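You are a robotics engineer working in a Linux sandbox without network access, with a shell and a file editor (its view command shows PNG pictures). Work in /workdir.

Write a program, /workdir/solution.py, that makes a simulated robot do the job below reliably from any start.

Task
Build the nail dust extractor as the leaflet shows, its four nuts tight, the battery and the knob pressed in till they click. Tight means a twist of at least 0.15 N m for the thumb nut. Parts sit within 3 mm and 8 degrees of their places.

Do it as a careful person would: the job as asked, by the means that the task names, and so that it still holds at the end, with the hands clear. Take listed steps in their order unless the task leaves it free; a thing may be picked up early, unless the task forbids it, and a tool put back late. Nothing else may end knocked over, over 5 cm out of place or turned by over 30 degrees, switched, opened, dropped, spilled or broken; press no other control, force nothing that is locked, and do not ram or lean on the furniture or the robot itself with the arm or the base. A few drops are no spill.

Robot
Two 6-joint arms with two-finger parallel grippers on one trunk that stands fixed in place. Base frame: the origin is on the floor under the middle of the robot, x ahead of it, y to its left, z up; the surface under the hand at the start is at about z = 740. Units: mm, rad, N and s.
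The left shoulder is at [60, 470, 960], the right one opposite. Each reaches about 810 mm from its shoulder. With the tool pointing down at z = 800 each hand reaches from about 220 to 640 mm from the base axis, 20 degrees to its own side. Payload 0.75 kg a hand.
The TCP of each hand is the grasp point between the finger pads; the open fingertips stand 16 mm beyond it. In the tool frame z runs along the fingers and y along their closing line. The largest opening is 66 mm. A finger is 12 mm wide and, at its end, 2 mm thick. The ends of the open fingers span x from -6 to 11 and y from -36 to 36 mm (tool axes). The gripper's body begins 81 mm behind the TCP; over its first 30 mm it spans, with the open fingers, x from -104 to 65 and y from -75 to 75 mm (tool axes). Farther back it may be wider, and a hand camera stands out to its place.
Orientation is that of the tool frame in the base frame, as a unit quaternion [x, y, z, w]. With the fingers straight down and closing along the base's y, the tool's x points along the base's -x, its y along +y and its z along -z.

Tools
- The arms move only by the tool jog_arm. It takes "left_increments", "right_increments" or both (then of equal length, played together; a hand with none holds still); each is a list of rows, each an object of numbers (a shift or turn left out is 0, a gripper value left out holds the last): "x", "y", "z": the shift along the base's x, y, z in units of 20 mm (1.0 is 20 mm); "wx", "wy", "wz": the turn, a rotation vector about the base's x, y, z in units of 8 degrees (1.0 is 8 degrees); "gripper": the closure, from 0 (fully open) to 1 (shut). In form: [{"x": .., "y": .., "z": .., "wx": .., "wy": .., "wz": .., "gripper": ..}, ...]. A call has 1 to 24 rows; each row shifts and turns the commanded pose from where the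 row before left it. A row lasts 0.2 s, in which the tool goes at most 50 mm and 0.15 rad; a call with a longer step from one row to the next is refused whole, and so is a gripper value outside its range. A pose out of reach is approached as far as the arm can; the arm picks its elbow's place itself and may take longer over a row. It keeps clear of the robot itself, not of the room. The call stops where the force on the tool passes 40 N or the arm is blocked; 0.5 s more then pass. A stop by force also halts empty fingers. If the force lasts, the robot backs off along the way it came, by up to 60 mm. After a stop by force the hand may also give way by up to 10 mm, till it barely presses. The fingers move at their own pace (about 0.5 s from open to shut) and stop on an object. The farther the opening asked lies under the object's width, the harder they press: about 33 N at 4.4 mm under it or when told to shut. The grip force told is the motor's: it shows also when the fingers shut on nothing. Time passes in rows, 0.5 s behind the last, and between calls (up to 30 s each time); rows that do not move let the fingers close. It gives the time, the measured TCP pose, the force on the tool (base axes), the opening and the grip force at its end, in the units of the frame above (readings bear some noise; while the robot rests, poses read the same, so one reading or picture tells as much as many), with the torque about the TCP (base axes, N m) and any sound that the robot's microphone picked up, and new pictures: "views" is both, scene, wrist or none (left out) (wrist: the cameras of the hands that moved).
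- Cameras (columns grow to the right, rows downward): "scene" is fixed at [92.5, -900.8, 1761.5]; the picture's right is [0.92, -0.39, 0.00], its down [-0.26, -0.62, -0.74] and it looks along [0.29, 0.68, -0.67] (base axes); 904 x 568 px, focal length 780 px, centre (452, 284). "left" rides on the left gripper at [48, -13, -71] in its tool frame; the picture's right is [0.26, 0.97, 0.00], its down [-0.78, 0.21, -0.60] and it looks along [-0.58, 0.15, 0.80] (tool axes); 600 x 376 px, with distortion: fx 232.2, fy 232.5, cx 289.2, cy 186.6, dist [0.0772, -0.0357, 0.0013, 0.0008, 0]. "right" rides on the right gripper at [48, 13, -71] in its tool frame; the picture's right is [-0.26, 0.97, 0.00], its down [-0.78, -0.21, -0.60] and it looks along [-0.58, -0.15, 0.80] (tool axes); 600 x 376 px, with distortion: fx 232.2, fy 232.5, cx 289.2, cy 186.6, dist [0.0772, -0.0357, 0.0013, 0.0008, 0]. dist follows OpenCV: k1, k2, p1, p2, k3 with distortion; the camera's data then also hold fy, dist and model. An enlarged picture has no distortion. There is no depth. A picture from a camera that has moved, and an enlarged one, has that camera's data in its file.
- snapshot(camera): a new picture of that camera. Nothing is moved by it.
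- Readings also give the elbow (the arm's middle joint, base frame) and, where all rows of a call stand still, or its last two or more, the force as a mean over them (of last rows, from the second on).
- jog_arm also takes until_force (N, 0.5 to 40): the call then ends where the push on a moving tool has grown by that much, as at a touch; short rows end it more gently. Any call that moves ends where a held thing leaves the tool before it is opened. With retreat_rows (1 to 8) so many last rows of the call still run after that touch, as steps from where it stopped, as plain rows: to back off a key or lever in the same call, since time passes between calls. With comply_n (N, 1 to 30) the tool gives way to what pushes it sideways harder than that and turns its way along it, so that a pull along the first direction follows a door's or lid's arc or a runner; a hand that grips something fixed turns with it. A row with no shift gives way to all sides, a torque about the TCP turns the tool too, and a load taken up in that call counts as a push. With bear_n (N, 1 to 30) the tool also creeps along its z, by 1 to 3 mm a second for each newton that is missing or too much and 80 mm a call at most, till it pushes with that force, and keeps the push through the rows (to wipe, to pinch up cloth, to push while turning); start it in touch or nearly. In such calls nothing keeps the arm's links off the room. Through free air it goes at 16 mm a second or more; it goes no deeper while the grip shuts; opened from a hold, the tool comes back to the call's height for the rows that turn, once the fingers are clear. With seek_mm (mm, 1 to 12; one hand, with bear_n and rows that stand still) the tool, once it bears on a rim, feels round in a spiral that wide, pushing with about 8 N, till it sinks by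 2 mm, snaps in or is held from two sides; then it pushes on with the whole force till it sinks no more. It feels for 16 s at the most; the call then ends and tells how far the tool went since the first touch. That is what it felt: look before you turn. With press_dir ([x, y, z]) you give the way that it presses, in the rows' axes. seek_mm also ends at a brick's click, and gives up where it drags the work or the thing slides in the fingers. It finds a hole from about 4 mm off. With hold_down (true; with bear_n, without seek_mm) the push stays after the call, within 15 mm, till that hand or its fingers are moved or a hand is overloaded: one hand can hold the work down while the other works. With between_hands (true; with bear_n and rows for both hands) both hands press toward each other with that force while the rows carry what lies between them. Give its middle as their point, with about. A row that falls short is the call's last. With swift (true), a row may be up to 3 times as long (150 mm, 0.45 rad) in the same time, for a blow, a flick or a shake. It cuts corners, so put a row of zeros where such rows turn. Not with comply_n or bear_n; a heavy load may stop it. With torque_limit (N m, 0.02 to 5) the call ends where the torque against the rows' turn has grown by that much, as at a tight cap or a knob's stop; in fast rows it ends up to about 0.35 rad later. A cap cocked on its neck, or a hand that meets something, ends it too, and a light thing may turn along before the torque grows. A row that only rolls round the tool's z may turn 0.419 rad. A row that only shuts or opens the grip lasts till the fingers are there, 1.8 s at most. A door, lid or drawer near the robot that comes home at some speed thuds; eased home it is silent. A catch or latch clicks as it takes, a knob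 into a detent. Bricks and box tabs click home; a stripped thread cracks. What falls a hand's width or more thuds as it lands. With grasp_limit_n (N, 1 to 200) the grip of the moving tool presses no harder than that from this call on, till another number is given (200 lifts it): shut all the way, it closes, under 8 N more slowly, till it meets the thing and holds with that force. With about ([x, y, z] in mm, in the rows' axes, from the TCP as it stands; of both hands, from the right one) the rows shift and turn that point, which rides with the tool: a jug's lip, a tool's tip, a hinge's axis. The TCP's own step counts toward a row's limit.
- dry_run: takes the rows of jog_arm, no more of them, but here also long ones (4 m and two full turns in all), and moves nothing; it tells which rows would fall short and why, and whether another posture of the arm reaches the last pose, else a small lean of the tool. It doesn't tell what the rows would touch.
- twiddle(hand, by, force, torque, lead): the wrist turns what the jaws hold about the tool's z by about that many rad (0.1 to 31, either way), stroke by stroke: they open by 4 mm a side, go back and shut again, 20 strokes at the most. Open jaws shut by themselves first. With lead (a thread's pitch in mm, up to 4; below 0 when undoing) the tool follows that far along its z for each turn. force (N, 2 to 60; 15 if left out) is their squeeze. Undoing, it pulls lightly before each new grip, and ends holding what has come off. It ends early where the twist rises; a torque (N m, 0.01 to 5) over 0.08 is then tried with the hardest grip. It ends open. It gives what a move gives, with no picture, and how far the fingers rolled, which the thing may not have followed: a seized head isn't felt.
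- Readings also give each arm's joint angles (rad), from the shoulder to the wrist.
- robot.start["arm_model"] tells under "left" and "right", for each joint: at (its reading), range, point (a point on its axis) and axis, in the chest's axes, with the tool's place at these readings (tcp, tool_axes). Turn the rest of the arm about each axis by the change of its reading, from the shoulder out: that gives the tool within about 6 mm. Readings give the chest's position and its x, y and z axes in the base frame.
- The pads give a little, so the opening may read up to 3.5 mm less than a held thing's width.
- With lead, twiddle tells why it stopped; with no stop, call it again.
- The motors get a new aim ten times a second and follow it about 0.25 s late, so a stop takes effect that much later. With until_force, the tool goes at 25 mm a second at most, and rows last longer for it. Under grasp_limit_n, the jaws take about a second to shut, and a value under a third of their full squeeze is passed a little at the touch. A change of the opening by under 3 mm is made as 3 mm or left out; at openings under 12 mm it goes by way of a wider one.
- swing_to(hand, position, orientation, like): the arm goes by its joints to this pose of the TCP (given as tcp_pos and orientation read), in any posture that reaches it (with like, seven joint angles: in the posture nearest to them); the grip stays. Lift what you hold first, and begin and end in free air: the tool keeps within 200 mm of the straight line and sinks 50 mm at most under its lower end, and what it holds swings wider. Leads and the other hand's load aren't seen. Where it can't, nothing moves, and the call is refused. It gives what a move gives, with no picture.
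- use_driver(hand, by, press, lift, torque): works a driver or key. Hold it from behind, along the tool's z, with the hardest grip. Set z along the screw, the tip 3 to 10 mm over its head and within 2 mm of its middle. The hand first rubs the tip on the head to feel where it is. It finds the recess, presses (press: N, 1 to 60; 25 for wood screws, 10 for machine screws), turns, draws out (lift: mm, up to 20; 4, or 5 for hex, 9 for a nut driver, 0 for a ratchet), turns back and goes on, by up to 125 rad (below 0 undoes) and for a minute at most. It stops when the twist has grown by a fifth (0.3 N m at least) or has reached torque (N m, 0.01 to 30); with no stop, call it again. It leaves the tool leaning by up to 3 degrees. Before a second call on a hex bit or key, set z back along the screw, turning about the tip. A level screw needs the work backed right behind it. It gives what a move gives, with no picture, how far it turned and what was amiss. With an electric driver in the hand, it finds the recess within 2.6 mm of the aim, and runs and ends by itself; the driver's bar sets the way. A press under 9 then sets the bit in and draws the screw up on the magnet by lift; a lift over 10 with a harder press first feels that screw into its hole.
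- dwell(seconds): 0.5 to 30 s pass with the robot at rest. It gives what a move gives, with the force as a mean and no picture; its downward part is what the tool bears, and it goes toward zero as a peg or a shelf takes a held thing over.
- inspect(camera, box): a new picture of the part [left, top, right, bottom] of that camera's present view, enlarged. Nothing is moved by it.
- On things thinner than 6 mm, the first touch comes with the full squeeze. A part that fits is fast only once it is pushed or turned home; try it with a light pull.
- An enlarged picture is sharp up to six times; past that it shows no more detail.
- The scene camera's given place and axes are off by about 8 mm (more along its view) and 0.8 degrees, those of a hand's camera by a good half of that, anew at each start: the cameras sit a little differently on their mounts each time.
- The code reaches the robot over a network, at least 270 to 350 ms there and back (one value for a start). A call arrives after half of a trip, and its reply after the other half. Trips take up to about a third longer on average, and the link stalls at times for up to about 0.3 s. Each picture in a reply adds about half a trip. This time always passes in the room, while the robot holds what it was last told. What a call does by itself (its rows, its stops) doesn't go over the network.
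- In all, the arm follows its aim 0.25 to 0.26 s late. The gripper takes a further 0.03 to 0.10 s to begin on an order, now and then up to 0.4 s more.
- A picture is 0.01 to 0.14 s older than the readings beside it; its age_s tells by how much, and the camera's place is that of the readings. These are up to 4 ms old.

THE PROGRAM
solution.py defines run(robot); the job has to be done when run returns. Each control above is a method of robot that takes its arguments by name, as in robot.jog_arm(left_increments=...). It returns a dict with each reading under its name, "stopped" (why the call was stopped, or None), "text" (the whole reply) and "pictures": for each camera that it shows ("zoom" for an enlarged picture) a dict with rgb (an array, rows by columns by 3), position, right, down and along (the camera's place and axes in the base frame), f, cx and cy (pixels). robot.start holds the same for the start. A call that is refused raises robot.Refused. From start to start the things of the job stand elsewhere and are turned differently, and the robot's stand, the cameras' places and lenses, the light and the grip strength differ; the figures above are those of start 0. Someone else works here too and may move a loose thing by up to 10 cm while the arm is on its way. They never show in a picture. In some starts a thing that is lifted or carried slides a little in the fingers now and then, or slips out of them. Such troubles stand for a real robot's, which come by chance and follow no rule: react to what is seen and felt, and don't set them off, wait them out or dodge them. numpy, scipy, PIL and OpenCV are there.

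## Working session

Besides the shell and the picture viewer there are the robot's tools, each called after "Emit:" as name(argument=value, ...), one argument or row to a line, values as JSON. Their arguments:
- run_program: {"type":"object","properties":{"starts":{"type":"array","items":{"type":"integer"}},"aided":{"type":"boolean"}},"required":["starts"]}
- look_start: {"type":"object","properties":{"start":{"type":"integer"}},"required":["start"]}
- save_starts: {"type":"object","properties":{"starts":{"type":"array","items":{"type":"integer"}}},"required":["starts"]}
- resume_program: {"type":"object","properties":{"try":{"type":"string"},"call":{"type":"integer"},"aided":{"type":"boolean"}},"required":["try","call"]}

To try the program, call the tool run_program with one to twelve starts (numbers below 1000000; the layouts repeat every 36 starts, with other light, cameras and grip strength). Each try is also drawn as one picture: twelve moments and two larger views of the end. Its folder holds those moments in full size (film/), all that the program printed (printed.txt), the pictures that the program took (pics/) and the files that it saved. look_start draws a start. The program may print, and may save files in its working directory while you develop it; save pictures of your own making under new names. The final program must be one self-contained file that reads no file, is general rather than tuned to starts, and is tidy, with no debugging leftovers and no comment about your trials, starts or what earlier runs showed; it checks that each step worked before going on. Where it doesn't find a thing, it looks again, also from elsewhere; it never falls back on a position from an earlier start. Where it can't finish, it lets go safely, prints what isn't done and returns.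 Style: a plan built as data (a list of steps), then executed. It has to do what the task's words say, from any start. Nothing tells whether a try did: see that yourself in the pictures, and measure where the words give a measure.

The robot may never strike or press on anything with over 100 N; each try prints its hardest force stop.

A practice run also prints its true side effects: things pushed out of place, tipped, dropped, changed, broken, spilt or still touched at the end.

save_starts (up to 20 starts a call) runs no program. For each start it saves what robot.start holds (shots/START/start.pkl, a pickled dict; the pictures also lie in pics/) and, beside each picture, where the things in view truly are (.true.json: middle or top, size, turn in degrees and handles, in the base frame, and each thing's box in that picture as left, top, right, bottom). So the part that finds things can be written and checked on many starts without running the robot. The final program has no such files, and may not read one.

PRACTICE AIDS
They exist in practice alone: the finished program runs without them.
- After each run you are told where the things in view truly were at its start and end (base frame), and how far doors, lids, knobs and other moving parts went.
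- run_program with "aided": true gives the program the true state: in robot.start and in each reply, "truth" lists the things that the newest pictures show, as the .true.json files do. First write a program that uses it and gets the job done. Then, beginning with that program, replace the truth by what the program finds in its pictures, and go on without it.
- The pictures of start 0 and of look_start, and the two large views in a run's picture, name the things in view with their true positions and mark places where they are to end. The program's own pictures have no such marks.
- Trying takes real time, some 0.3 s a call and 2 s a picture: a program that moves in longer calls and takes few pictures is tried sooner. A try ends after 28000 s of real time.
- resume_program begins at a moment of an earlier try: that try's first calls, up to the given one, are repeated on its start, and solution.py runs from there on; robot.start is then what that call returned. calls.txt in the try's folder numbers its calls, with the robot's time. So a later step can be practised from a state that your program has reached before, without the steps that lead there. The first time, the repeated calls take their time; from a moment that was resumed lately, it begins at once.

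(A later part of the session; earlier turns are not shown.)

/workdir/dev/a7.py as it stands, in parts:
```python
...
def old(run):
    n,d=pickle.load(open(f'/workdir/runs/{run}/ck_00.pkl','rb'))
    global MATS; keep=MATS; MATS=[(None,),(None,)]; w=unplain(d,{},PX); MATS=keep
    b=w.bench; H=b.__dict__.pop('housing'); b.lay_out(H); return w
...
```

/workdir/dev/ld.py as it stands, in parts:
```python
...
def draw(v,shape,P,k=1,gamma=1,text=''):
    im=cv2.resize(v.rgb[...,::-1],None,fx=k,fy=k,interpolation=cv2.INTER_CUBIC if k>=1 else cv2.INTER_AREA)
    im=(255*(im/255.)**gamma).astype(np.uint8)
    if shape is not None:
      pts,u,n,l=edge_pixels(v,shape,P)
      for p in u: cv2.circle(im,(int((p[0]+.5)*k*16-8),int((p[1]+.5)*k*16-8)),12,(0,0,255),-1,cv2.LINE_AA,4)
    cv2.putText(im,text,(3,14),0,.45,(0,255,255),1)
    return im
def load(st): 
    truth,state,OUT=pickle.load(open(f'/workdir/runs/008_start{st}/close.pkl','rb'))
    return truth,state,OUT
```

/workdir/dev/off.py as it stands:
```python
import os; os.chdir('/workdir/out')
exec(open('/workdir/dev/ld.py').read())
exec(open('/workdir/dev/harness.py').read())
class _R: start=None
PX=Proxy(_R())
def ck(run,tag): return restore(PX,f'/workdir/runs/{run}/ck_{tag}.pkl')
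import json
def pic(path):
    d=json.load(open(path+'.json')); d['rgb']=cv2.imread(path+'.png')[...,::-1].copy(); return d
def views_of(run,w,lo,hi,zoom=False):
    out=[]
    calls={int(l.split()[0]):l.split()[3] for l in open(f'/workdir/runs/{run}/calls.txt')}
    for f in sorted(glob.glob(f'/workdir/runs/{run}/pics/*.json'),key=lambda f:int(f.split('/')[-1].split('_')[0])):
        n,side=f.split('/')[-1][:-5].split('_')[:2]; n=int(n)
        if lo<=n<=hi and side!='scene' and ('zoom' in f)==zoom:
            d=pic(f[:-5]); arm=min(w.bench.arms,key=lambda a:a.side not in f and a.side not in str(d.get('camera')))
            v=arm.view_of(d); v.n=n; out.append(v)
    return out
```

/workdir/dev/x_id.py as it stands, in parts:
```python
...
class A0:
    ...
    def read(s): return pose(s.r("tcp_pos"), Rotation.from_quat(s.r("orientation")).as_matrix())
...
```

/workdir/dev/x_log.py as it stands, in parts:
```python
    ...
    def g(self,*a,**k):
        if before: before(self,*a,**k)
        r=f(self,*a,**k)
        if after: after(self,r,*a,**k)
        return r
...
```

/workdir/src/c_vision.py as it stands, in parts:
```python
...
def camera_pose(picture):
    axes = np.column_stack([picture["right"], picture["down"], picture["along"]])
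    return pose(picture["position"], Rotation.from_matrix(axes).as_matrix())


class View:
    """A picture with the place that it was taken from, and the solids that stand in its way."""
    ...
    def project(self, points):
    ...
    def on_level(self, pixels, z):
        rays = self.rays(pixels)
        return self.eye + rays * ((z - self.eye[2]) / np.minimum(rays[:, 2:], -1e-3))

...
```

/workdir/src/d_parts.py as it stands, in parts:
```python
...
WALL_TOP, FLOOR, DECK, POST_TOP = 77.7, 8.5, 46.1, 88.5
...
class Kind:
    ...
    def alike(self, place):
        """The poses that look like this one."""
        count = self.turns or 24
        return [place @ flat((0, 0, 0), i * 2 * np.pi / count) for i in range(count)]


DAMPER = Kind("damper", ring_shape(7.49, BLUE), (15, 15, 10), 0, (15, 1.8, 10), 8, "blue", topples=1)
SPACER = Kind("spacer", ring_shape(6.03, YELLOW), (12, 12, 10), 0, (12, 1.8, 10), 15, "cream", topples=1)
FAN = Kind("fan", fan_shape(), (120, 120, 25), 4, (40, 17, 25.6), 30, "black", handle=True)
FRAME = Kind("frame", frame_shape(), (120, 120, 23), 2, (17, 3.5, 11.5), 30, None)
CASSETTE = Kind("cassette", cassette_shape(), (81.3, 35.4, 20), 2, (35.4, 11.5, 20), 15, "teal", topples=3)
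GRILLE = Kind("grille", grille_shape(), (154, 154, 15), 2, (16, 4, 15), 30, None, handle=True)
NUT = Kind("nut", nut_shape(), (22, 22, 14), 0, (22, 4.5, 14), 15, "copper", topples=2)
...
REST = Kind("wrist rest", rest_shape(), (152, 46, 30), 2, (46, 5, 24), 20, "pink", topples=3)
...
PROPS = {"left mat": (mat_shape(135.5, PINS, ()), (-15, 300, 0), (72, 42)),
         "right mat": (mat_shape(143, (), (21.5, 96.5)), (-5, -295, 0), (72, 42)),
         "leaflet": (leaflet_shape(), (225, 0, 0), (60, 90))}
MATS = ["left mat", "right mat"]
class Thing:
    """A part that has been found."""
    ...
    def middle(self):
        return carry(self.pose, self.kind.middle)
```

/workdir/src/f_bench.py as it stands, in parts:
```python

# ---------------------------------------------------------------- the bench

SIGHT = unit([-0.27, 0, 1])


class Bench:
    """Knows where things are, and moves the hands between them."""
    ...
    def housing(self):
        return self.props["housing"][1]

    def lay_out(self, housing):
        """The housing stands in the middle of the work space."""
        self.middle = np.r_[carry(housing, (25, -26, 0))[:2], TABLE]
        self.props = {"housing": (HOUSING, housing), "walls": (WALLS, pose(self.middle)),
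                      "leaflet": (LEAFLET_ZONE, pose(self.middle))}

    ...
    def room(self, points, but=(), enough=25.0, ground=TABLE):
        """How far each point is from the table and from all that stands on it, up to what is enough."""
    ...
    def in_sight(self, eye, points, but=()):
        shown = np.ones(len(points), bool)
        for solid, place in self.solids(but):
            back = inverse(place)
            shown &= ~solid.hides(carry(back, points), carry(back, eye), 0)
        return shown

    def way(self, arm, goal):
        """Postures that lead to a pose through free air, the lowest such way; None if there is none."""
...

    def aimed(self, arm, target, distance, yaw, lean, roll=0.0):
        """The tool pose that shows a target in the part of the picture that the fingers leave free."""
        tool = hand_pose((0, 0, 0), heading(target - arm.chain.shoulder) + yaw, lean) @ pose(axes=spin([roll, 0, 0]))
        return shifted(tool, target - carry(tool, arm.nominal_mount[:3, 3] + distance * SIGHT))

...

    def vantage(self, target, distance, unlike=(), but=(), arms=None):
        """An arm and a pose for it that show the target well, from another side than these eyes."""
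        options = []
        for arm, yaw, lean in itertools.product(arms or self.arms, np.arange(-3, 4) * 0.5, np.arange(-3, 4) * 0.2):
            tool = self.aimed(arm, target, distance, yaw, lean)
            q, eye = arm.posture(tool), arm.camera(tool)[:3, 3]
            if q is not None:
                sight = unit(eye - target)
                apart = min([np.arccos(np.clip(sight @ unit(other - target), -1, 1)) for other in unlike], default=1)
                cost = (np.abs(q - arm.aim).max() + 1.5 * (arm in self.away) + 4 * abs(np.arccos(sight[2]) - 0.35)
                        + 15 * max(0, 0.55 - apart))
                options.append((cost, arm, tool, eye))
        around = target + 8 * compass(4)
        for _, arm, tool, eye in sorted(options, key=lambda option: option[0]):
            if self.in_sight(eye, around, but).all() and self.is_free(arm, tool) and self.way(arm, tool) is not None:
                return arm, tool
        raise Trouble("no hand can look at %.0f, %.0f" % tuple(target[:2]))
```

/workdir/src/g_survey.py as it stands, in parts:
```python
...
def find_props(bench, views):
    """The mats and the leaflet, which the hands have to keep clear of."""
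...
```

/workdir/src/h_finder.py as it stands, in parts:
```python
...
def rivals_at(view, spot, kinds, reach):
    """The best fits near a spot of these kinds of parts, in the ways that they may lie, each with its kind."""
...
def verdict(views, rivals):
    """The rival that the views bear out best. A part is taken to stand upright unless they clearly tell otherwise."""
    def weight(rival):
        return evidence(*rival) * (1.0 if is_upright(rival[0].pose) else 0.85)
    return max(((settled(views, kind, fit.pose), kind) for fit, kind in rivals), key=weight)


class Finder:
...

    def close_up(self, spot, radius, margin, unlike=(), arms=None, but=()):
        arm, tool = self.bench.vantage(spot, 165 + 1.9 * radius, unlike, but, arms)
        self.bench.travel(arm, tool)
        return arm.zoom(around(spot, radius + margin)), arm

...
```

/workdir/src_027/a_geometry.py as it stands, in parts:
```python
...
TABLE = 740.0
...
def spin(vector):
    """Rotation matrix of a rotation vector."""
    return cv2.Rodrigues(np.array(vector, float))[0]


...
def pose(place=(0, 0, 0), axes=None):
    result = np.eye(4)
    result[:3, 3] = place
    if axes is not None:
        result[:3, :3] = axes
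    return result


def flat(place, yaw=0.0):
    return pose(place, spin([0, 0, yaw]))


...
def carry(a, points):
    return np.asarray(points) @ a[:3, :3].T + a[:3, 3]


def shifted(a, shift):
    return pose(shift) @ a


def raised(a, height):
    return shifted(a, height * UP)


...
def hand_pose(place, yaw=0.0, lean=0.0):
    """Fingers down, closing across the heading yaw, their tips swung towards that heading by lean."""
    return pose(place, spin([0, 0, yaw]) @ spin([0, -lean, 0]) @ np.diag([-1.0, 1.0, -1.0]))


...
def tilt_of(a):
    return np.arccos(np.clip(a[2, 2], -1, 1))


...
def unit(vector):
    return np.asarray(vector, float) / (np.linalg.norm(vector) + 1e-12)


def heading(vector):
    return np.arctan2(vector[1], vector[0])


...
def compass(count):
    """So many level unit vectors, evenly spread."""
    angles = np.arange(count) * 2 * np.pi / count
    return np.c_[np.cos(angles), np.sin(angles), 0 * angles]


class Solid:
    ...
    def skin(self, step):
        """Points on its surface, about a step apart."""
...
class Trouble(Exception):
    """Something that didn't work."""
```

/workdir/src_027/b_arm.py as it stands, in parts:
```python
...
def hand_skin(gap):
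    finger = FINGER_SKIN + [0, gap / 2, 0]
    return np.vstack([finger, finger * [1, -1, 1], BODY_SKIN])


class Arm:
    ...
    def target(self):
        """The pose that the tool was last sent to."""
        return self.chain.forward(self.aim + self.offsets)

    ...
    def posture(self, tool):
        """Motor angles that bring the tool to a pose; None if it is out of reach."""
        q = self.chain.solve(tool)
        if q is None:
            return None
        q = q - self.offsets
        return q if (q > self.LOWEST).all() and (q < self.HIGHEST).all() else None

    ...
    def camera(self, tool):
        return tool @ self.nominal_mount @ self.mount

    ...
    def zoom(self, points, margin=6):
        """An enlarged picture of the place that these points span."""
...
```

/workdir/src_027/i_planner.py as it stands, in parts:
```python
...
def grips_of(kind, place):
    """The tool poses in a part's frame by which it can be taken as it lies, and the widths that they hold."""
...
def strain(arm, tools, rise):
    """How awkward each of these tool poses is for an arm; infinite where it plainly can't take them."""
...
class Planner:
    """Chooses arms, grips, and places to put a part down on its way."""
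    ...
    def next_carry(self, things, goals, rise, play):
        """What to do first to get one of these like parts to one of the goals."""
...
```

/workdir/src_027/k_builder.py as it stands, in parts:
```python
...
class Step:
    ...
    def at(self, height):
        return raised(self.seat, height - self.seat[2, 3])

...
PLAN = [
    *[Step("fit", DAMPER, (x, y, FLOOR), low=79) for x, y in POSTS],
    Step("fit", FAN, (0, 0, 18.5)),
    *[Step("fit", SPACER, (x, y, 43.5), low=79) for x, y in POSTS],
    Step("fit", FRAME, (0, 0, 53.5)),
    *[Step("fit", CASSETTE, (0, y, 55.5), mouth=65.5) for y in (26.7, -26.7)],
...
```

```bash
cd /workdir && cat > dev/a9.py <<'E'
exec(open('/workdir/dev/a7.py').read().split('for run,')[0])
w=old('027_start1'); b=w.bench
V=views_of('027_start1',w,0,560); D={v.n:v for v in V}
Z=[]
for f in sorted(glob.glob('/workdir/runs/027_start1/pics/*zoom.json')):
    d=pic(f[:-5]); n=int(f.split('/')[-1].split('_')[0])
    if n>140:
        v=View(d,camera_pose(d)); p=v.on_level(np.array([v.width/2,v.height/2]),752)[0]
        if np.linalg.norm(p[:2]-[616,88])<45: Z.append(draw(v,None,None,.5,text=str(n)))
print(len(Z))
ims=[]
for n in (85,111,407,440):
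    v=D[n]; x,y=v.project(np.array([616,88,750.])).astype(int); im=np.pad(v.rgb,((60,60),(60,60),(0,0)))[y+20:y+100,x:x+120,::-1]; ims.append(cv2.resize(im,None,fx=3,fy=3,interpolation=cv2.INTER_CUBIC))
tile(ims+Z[:12],4,'/workdir/out/a.png')
E
python dev/a9.py
```

```text
0
```

View /workdir/out/a.png

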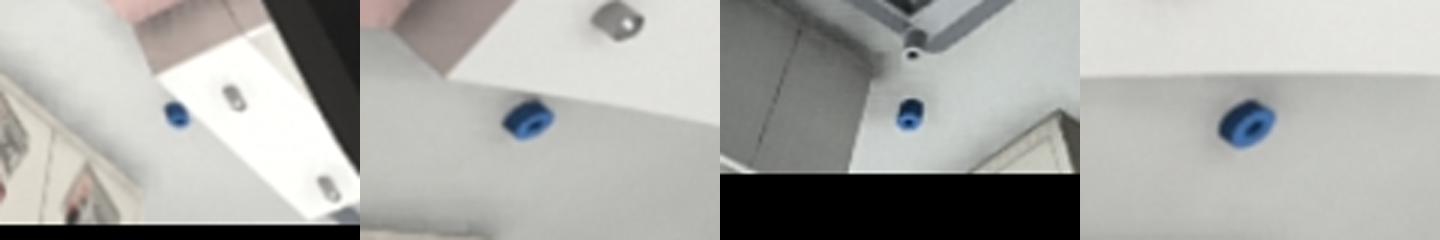

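```bash
cd /workdir && cat > dev/a9.py <<'E'
exec(open('/workdir/dev/a7.py').read().split('for run,')[0])
w=old('027_start1'); b=w.bench
V=views_of('027_start1',w,0,560); D={v.n:v for v in V}
spot=np.array([617,87,752.])
def tryv():
    try:
        arm,tool=b.vantage(spot,180); e=arm.camera(tool)[:3,3]; print(arm.side,e-spot)
        arm,tool=b.vantage(spot-[0,0,6],180,[e],(),[arm]); print(arm.side,arm.camera(tool)[:3,3]-spot)
    except Trouble as t: print(t)
tryv(); b.props.update(find_props(b,V[19:45])); tryv()
R=rivals_at(D[440],spot,[DAMPER],14); f,k=verdict([D[440],D[111],D[85]],R); print(f.quality,f.pose)
th=Thing(DAMPER,f.pose); b.things=[t for t in b.things if t.kind is not DAMPER]+[th]
st=PLAN[3]; t=time.time()
how=Planner(b).next_carry([th],DAMPER.alike(b.housing@st.at(st.low)),31,6); print(time.time()-t,how.arm.side,how.last,how.cost,how.goal[:3,3],(th.pose@how.grip)[:3,2],(how.goal@how.grip)[:3,2],tilt_of(how.goal))
E
python dev/a9.py
```

```text
no hand can look at 617, 87
no hand can look at 617, 87
0.6441004344070034 [[  1.   -0.    0.1 619.3]
 [ -0.    1.    0.3  88.4]
 [ -0.1  -0.3   0.9 737.6]
 [  0.    0.    0.    1. ]]Traceback (most recent call last):
  File "/workdir/dev/a9.py", line 14, in <module>
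    how=Planner(b).next_carry([th],DAMPER.alike(b.housing@st.at(st.low)),31,6); print(time.time()-t,how.arm.side,how.last,how.cost,how.goal[:3,3],(th.pose@how.grip)[:3,2],(how.goal@how.grip)[:3,2],tilt_of(how.goal))
  File "/workdir/src/i_planner.py", line 165, in next_carry
    raise Trouble("no hand can get the %s to its place" % things[0].kind.name)
Trouble: no hand can get the damper to its place
```

```bash
cd /workdir && python - <<'E'
s=open('src/f_bench.py').read()
a=s.index('    def aimed(')
s=s[:a]+'''    def aimed(self, arm, target, distance, yaw, lean, roll=0.0, aside=0.0):
        """The tool pose that shows a target in the part of the picture that the fingers leave free, so far aside."""
        tool = hand_pose((0, 0, 0), heading(target - arm.chain.shoulder) + yaw, lean) @ pose(axes=spin([roll, 0, 0]))
        sight = unit([-0.27 + 0.4 * abs(aside), np.tan(aside), 1])
        return shifted(tool, target - carry(tool, arm.nominal_mount[:3, 3] + distance * sight))

    def is_free(self, arm, tool):
        return self.room(carry(tool, arm.skin()), [arm.load]).min() > 22

    def vantages(self, arm, target, distance, unlike, rolls):
        """Poses in which a hand's camera points at a target, each with its cost."""
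        for yaw, lean, roll in itertools.product(np.arange(-3, 4) * 0.5, np.arange(-6, 8) * 0.1, rolls):
            tool = self.aimed(arm, target, distance, yaw, lean, roll, roll)
            q, sight = arm.posture(tool), unit(arm.camera(tool)[:3, 3] - target)
            if q is not None:
                apart = min([np.arccos(np.clip(sight @ unit(other - target), -1, 1)) for other in unlike], default=1)
                yield (np.abs(q - arm.aim).max() + 1.5 * (arm in self.away) + 4 * abs(np.arccos(sight[2]) - 0.35)
                       + 15 * max(0, 0.55 - apart)), arm, tool

    def vantage(self, target, distance, unlike=(), arms=None):
        """An arm and a pose for it that show the target well, from another side than these eyes."""
        for rolls in ([0], [-0.6, -0.3, 0.3, 0.6]):
            options = [option for arm in arms or self.arms for option in self.vantages(arm, target, distance, unlike, rolls)]
            for _, arm, tool in sorted(options, key=lambda option: option[0]):
                if (self.in_sight(arm.camera(tool)[:3, 3], target + 8 * compass(4), MATS).all() and self.is_free(arm, tool)
                        and self.way(arm, tool) is not None):
                    return arm, tool
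        raise Trouble("no hand can look at %.0f, %.0f" % tuple(target[:2]))
'''
s=s.replace('''SIGHT = unit([-0.27, 0, 1])


''','''
''').replace('the bench\n\n\n','the bench\n\n')
open('src/f_bench.py','w').write(s)
s=open('src/h_finder.py').read()
s=s.replace('arms=None, but=()):','arms=None):').replace('unlike, but, arms)','unlike, arms)')
open('src/h_finder.py','w').write(s)
E
cat > dev/a9.py <<'E'
exec(open('/workdir/dev/a7.py').read().split('for run,')[0])
w=old('027_start1'); b=w.bench
if not os.path.exists('props1.pkl'):
    V=views_of('027_start1',w,78,140); pickle.dump({n:P for n,(s,P) in find_props(b,V)},open('props1.pkl','wb'))
b.props.update({n:(PROPS[n][0],P) for n,P in pickle.load(open('props1.pkl','rb')).items()})
spot=np.array([617,87,752.])
for arm in b.arms:
    for r in (-.6,-.3,0,.3,.6):
        T=b.aimed(arm,spot,180,0,0,r,r); v=View(arm.lens,arm.camera(T)); print(arm.side,r,v.project(spot),unit(v.eye-spot)*100)
t=time.time()
arm,tool=b.vantage(spot,180); e=arm.camera(tool)[:3,3]; print(arm.side,e-spot,tool[:3,2],time.time()-t)
arm,tool=b.vantage(spot-[0,0,6],180,[e],[arm]); print(arm.side,arm.camera(tool)[:3,3]-spot,tool[:3,2],time.time()-t)
th=Thing(DAMPER,flat([620,88,740])); b.things=[t for t in b.things if t.kind is not DAMPER]+[th]
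st=PLAN[3]; t=time.time()
how=Planner(b).next_carry([th],DAMPER.alike(b.housing@st.at(st.low)),31,6); print(time.time()-t,how.arm.side,how.last,how.cost,how.goal[:3,3],(th.pose@how.grip)[:3,2],(how.goal@how.grip)[:3,2],tilt_of(how.goal))
E
python dev/a9.py
```

```text
left -0.6 [ 84.9 -56.9] [-2.2 -2.8 99.9]
left -0.3 [205.7  26.1] [-11.9   3.8  99.2]
left 0 [282.5  86.5] [-21.5  10.6  97.1]
left 0.3 [366.1  75.7] [-11.3   4.2  99.3]
left 0.6 [473.1  67.6] [ -1.4  -1.7 100. ]
right -0.6 [132.1  83. ] [-2.7 -5.1 99.8]
right -0.3 [228.7  88.7] [-11.3 -12.4  98.6]
right 0 [306.8  98. ] [-20.  -19.7  96. ]
right 0.3 [381.4  42.8] [-12.7 -11.   98.6]
right 0.6 [498.9 -31.9] [-5.4 -2.4 99.8]
left [-49.2 -25.  176.7] [ 0.4 -0.4 -0.8] 0.1044456958770752
left [-44.2  73.7 150. ] [ 0.7 -0.1 -0.7] 0.19553709030151367Traceback (most recent call last):
  File "/workdir/dev/a9.py", line 15, in <module>
    how=Planner(b).next_carry([th],DAMPER.alike(b.housing@st.at(st.low)),31,6); print(time.time()-t,how.arm.side,how.last,how.cost,how.goal[:3,3],(th.pose@how.grip)[:3,2],(how.goal@how.grip)[:3,2],tilt_of(how.goal))
  File "/workdir/src/i_planner.py", line 165, in next_carry
    raise Trouble("no hand can get the %s to its place" % things[0].kind.name)
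Trouble: no hand can get the damper to its place
```

```bash
cd /workdir && python - <<'E'
s=open('src/f_bench.py').read()
s=s.replace('''        sight = unit([-0.27 + 0.4 * abs(aside), np.tan(aside), 1])
        return shifted(tool, target - carry(tool, arm.nominal_mount[:3, 3] + distance * sight))''','''        sight = unit([1.1 * np.tan(aside), -0.41 - 0.15 * abs(aside), 1])
        return shifted(tool, target - carry(tool @ arm.nominal_mount, distance * sight))''')
open('src/f_bench.py','w').write(s)
s=open('dev/a9.py').read()
s=s[:s.index('st=PLAN[3]')]+'''
grips,wd=grips_of(DAMPER,th.pose); arm=b.arms[0]; T=th.pose@grips; c=strain(arm,T,40); skin=hand_skin(22)
R=[]
for t,cc in zip(T,c):
    if np.isfinite(cc):
        ok=[arm.posture(raised(t,h)) is not None for h in (0,40,-12)]
        pts=carry(t,skin); need=np.clip(0.07*(16-skin[:,2])-3,-3,8)
        m=b.room(pts,[th],12,-100)-np.maximum(need+2,1); g=(pts[:,2]-TABLE-need-8*(skin[:,2]<-20))
        R.append((min(m.min(),g.min()),cc,ok,t[:3,2],t[:3,0],skin[m.argmin()],m.min(),g.min()))
for r in sorted(R,key=lambda r:-r[0])[:25]: print('%.1f %.1f'%r[:2],*r[2:6],'%.1f %.1f'%r[6:])
'''
open('dev/a9.py','w').write(s)
E
python dev/a9.py
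```

```text
left -0.6 [121.8  59.6] [-26.3   8.1  96.1]
left -0.3 [219.9  72.9] [-25.4   6.7  96.5]
left 0 [299.6  84.5] [-23.1   4.1  97.2]
left 0.3 [381.5  72.5] [-11.9  -0.9  99.3]
left 0.6 [485.1  59. ] [ 0.1 -4.5 99.9]
right -0.6 [121.2  75.5] [ -1.8  -2.  100. ]
right -0.3 [214.3  86.1] [-12.9  -7.5  98.9]
right 0 [290.3  96.5] [-22.9 -13.8  96.4]
right 0.3 [366.7  86. ] [-25.  -16.   95.5]
right 0.6 [461.1  75.3] [-26.2 -16.7  95. ]
left [-13.1 143.7 110. ] [-0.  -0.6 -0.8] 0.07554078102111816
left [-13.1 143.7 104. ] [-0.  -0.6 -0.8] 0.14409303665161133
-2.9 2.2 [True, True, False] [ 0.2 -0.6 -0.8] [-0.2  0.7 -0.6] [-15.3 -37.3 -54. ] -2.9 4.8
-3.0 2.4 [True, True, True] [ 0.2 -0.7 -0.7] [-0.2  0.7 -0.7] [-22.  -37.3 -52.7] -3.0 4.8
-3.0 2.2 [False, True, False] [ 0.1 -0.6 -0.8] [ 0.2 -0.8  0.6] [ 23.2  37.4 -59.4] -3.0 4.8
-3.1 2.1 [False, True, False] [ 0.1 -0.6 -0.8] [-0.2  0.8 -0.6] [-12.  -37.4 -59.4] -3.1 4.8
-3.5 2.3 [False, False, False] [ 0.1 -0.5 -0.9] [ 0.2 -0.8  0.5] [ 13.8  37.4 -59.4] -3.5 4.8
-7.5 2.8 [True, True, True] [ 0.2 -0.7 -0.6] [-0.2  0.6 -0.8] [ 67. -24. -72.] -7.5 2.8
-8.7 1.9 [True, True, True] [ 0.3 -0.6 -0.8] [-0.4  0.7 -0.6] [-12.  -37.4 -59.4] -8.7 4.8
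-9.0 1.5 [True, True, True] [ 0.2 -0.4 -0.9] [-0.4  0.8 -0.5] [ -0.3 -37.4 -59.4] -9.0 4.8
-9.2 2.3 [True, True, True] [ 0.4 -0.6 -0.7] [-0.4  0.6 -0.7] [-15.3 -37.3 -54. ] -9.2 4.8
-9.3 1.8 [True, True, True] [ 0.2 -0.4 -0.9] [ 0.4 -0.8  0.5] [  3.5  37.3 -54. ] -9.3 4.8
-9.3 2.2 [True, True, True] [ 0.3 -0.6 -0.8] [ 0.4 -0.7  0.6] [-110.2   24.   -94.8] -9.3 -1.9
-9.3 2.4 [True, True, False] [ 0.2 -0.6 -0.8] [ 0.2 -0.7  0.6] [-110.2   13.3  -94.8] -9.3 -1.9
-9.4 1.6 [True, True, True] [ 0.3 -0.5 -0.8] [-0.4  0.7 -0.6] [ -1.2 -37.3 -54. ] -9.4 4.8
-9.5 1.9 [True, True, True] [ 0.3 -0.5 -0.8] [ 0.4 -0.7  0.6] [ 13.8  37.4 -59.4] -9.5 4.8
-9.8 1.9 [False, True, False] [ 0.2 -0.4 -0.9] [ 0.5 -0.8  0.4] [ -0.3  37.4 -59.4] -9.8 4.8
-10.3 2.7 [True, True, True] [ 0.4 -0.7 -0.6] [-0.3  0.6 -0.8] [ 67.  -6. -72.] -10.3 2.8
-15.9 1.6 [True, True, True] [ 0.3 -0.3 -0.9] [ 0.6 -0.6  0.4] [-12.   37.4 -59.4] -15.9 4.8
-16.0 1.3 [True, True, True] [ 0.4 -0.4 -0.9] [-0.6  0.6 -0.5] [ 13.8 -37.4 -59.4] -16.0 4.8
-16.1 2.7 [False, False, False] [ 0.5 -0.5 -0.6] [-0.5  0.5 -0.8] [-10.6 -37.3 -54. ] -16.1 2.8
-16.1 1.5 [True, True, True] [ 0.4 -0.4 -0.8] [-0.6  0.6 -0.6] [  8.2 -37.3 -54. ] -16.1 4.8
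-16.2 1.6 [True, True, True] [ 0.4 -0.4 -0.9] [ 0.6 -0.6  0.5] [ -5.9  37.3 -54. ] -16.2 4.8
-16.3 2.2 [False, True, False] [ 0.5 -0.5 -0.7] [-0.5  0.5 -0.7] [ -1.2 -37.3 -54. ] -16.3 4.8
-16.4 2.2 [True, True, True] [ 0.5 -0.5 -0.8] [ 0.5 -0.5  0.6] [  3.5  37.3 -54. ] -16.4 -1.9
-16.5 1.4 [False, True, False] [ 0.3 -0.3 -0.9] [-0.6  0.6 -0.4] [ 19.9 -37.3 -54. ] -16.5 4.8
-16.7 1.8 [True, True, True] [ 0.5 -0.5 -0.8] [-0.5  0.5 -0.6] [  3.5 -37.3 -54. ] -16.7 4.8
```

```bash
cd /workdir && python - <<'E'
s=open('src/f_bench.py').read()
a=s.index('    def vantages(')
s=s[:a]+'''    def vantage(self, target, distance, unlike=(), arms=None):
        """An arm and a pose for it that show the target well, from another side than these eyes."""
        options = []
        for arm, yaw, lean, roll in itertools.product(arms or self.arms, np.arange(-3, 4) * 0.5, np.arange(-4, 6) * 0.15,
                                                      np.arange(-2, 3) * 0.3):
            tool = self.aimed(arm, target, distance, yaw, lean, roll, roll)
            q, eye = arm.posture(tool), arm.camera(tool)[:3, 3]
            if q is not None:
                sight = unit(eye - target)
                apart = min([np.arccos(np.clip(sight @ unit(other - target), -1, 1)) for other in unlike], default=1)
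                cost = (np.abs(q - arm.aim).max() + 1.5 * (arm in self.away) + 4 * abs(np.arccos(sight[2]) - 0.35)
                        + 15 * max(0, 0.55 - apart) + 3 * abs(roll))
                options.append((cost, arm, tool, eye))
        for _, arm, tool, eye in sorted(options, key=lambda option: option[0]):
            if self.in_sight(eye, target + 8 * compass(4), MATS).all() and self.is_free(arm, tool) and self.way(arm, tool) is not None:
                return arm, tool
        raise Trouble("no hand can look at %.0f, %.0f" % tuple(target[:2]))
'''
open('src/f_bench.py','w').write(s)
E
python dev/a9.py | sed -n 11,12p
cat > dev/p2.py <<'E'
exec(open('/workdir/dev/ld.py').read())
import json,time
NAMES={'fan damper':DAMPER,'frame spacer':SPACER,'extractor fan':FAN,'filter frame':FRAME,'filter cassette':CASSETTE,'extractor grille':GRILLE,'wrist rest':REST,'thumb nut':NUT}
def world(st):
    class R: start=pickle.load(open(f'/workdir/shots/{st}/start.pkl','rb'))
    T={}
    for f in glob.glob(f'/workdir/shots/{st}/pics/*.true.json'):
        for t in json.load(open(f))['things']: T[(t['name'],tuple(t['centre']))]=t
    b=Bench(R)
    for t in T.values():
        c=np.array(t['centre'],float)
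        if 'housing' in t['name']: b.lay_out(flat([c[0],c[1],740],np.radians(t['yaw']+90))@pose((-25,26,0)))
        elif t['name'] in NAMES:
            k=NAMES[t['name']]; S=k.stances[1] if t['tilt']==90 else np.eye(4); z=c[2]-carry(S,k.middle)[2]
            b.things.append(Thing(k,flat([c[0],c[1],z],np.radians(t['yaw']+(0 if k is REST else 90)))@S))
    b.props['leaflet']=PROPS['leaflet'][0],pose(b.middle+[235,0,0])
    return b
def lean(T): return round(np.degrees(np.arccos(-T[2,2].clip(-1,1))))
def trial(b,verbose=True):
    out=[]; fake=b.middle*[0,0,1]+[300,0,60]
    for s in PLAN:
        if s.action!='fit': continue
        k=s.kind; goal=b.housing@s.at(s.low); rise=max(s.mouth+22,POST_TOP+15)-s.low
        cand=[t for t in b.things if t.kind is k and not t.seated]; txt=k.name[0]
        if not cand: b.things.append(Thing(k,b.housing@s.seat)); b.things[-1].seated=True; continue
        for hop in range(4):
            try: how=Planner(b).next_carry(cand,k.alike(goal),rise,s.play)
            except Trouble: txt+='FAIL%s'%(cand[0].middle-b.middle*[1,1,0])[:2].round(); th=cand[0]; break
            th=how.thing; txt+='%s%d/%d'%(how.arm.side[0].upper(),lean(th.pose@how.grip),lean(how.goal@how.grip)); th.pose=how.goal
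            if how.last: break
            txt+='>'
        th.pose=b.housing@s.seat; th.seated=True
        if verbose or '>' in txt or 'FAIL' in txt or how.cost>3.5: out.append(txt)
    return out
if __name__=='__main__':
  for st in map(int,sys.argv[1:]):
    b=world(st); t0=time.time(); out=trial(b,False)
    print(st,b.middle[:2].round(),' '.join(out),'%.0fs'%(time.time()-t0),flush=True)
E
(python dev/p2.py $(seq 0 17) > out/p2a.txt &  python dev/p2.py $(seq 18 35) > out/p2b.txt; wait); cat out/p2a.txt out/p2b.txt
```

```text
left [-43.6 -25.6 178.3] [ 0.4 -0.4 -0.8] 0.06742072105407715
left [-55.9  78.2 143.2] [ 0.6  0.  -0.8] 0.1407794952392578
0 [511. 155.] cR5/5>L0/0 cFAIL[ 172. -446.] gFAIL[  55. -222.] 6s
1 [460.   0.] cR0/0>L10/10 wR0/0>L40/40 7s
2 [510.  50.] cR0/0>L5/5 cR20/20>L15/15 nR0/0>L10/10 wR0/0>L40/40 13s
3 [460.  50.] dFAIL[172.  67.] cR5/5>L0/0 wR0/0>L20/20 10s
4 [460.  50.] cR5/5>L0/0 cR5/5>L0/0 nR0/0>L0/0 wR0/0>L20/20 8s
5 [506.  42.] cR35/35>L40/40 nR10/10>L0/0 wR0/0>L40/40 13s
6 [475.  -9.] wR45/45 3s
7 [460.   0.] dFAIL[126. 190.] cR0/0>L10/10 nFAIL[147. -76.] wR45/45 17s
8 [469.  93.] cR0/0>L5/5 cR0/0>L5/5 wR0/0>L5/5 7s
9 [442.  97.] cR10/10>L0/0 cR0/0>L0/0 wR0/0>L5/5 7s
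10 [502.  -3.] dL0/0>R20/20 fFAIL[  9. 498.] sL0/0>R5/5 sL5/5>R20/20 fL40/40 24s
11 [510.  50.] cR0/0>L5/5 cR0/0>L15/15 wR0/0>L40/40 9s
12 [513.  41.] cR10/10>L10/10 cR0/0>L15/15 nR0/0>L10/10 wR0/0>L40/40 12s
13 [460. 200.] cR0/0>L0/0 cR10/10>L0/0 5s
14 [467.  -1.] cR0/0>L15/15 wR50/50 6s
15 [460. 200.] cR5/5>L0/0 cR0/0>L0/0 4s
16 [505.  48.] dFAIL[159.  72.] cR10/10>L5/5 cR5/5>L10/10 nR0/0>L5/5 wR0/0>L30/30 14s
17 [429.   7.] dL45/45 4s
18 [504.  49.] cR0/0>L20/20 cR0/0>L20/20 wR0/0>L35/35 9s
19 [513.  45.] cR0/0>L25/25 cR0/0>L25/25 wFAIL[-106. -427.] 7s
20 [454.  -8.] wR40/40 3s
21 [516. 157.] cR0/0>L0/0 cR0/0>L0/0 gR20/20>L30/30 wR0/0>L20/20 6s
22 [468.  94.] cR0/0>L5/5 cFAIL[ 210. -286.] wR0/0>L5/5 7s
23 [500.  38.] dL45/45 cR0/0>L10/10 cR0/0>L15/15 wR0/0>L40/40 15s
24 [451. 104.] cR0/0>L0/0 cR15/15>L0/0 wR0/0>L5/5 7s
25 [487.   3.] dFAIL[156.  65.] cR5/5>L10/10 cFAIL[ 207. -464.] nR0/0>L10/10 wFAIL[ -28. -444.] 14s
26 [517.   9.] cR0/0>L15/15 nR0/0>L15/15 wFAIL[-123. -350.] 10s
27 [472.  -9.] sFAIL[160.  88.] wR40/40 9s
28 [510. 150.] cR0/0>L0/0 cFAIL[ 160. -512.] gFAIL[  42. -223.] wR0/0>L15/15 7s
29 [419.  52.] cR25/25>L5/5 wR0/0>L10/10 4s
30 [517.  45.] cR5/5>L15/15 cR0/0>L15/15 wR0/0>L40/40 10s
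31 [462.  93.] cR0/0>L0/0 wR0/0>L10/10 5s
32 [460.  50.] dFAIL[143. 424.] sL50/40 cR5/5>L0/0 cR5/5>L0/0 wR0/0>L20/20 19s
33 [477.  -1.] cR15/15>L10/10 nR0/0>L10/10 wR45/45 8s
34 [460. -11.] dFAIL[-92. 457.] wR45/45 13s
35 [453.  -3.] dL0/0>L35/55 wR40/40 12s
```

```bash
cd /workdir && wc -l src/*.py dev/*.py && ls runs
```

```text
   165 src/a_geometry.py
   275 src/b_arm.py
   297 src/c_vision.py
   215 src/d_parts.py
    70 src/e_calibration.py
   133 src/f_bench.py
   136 src/g_survey.py
   161 src/h_finder.py
   192 src/i_planner.py
   105 src/j_worker.py
   176 src/k_builder.py
     6 dev/a1.py
    19 dev/a2.py
     3 dev/a3.py
    10 dev/a4.py
     5 dev/a5.py
    17 dev/a6.py
    22 dev/a7.py
    11 dev/a8.py
    23 dev/a9.py
    26 dev/b1.py
    49 dev/base0.py
     4 dev/build.py
    20 dev/c1.py
    26 dev/c2.py
    38 dev/c3.py
    15 dev/c4.py
     6 dev/cl.py
    12 dev/col.py
    11 dev/f3.py
    15 dev/fr.py
     9 dev/fr2.py
    13 dev/g1.py
    10 dev/g2.py
    69 dev/harness.py
    12 dev/i1.py
    20 dev/i2.py
    13 dev/k1.py
    10 dev/k2.py
    20 dev/k3.py
    10 dev/l2.py
    25 dev/lay.py
    31 dev/ld.py
     9 dev/m1.py
    38 dev/m2.py
    20 dev/m3.py
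    42 dev/m4.py
    17 dev/m5.py
    57 dev/m6.py
    59 dev/m7.py
    12 dev/mont.py
    11 dev/n1.py
    12 dev/n2.py
    18 dev/off.py
    36 dev/p1.py
    38 dev/p2.py
    36 dev/pf.py
    22 dev/plot.py
    18 dev/rect.py
    10 dev/s1.py
    23 dev/s2.py
    10 dev/s3.py
    15 dev/s4.py
    13 dev/s5.py
    26 dev/tri.py
     8 dev/v1.py
   105 dev/vis0.py
    15 dev/w1.py
     9 dev/w2.py
     6 dev/w3.py
    94 dev/x_close.py
     4 dev/x_full.py
    46 dev/x_id.py
    32 dev/x_log.py
    18 dev/x_put.py
    25 dev/x_survey.py
    26 dev/x_t1.py
    26 dev/x_t2.py
    18 dev/x_t3.py
    24 dev/x_t4.py
    36 dev/x_t5.py
    26 dev/x_t6.py
    26 dev/x_t7.py
    18 dev/x_t8.py
    11 dev/x_t9.py
  3620 total
003_start0
004_start0
005_start0
005_start1
006_start0
007_start14
007_start2
007_start4
008_start13
008_start4
008_start9
009_start13
009_start9
010_start0
010_start10
010_start13
011_start13
011_start32
012_start15
013_start15
014_start15
015_start15
016_start15
017_start15
018_start15
019_start15
020_start15
021_start15
022_start15
023_start15
024_start15
025_start15
026_start15
027_start1
027_start2
027_start6
```

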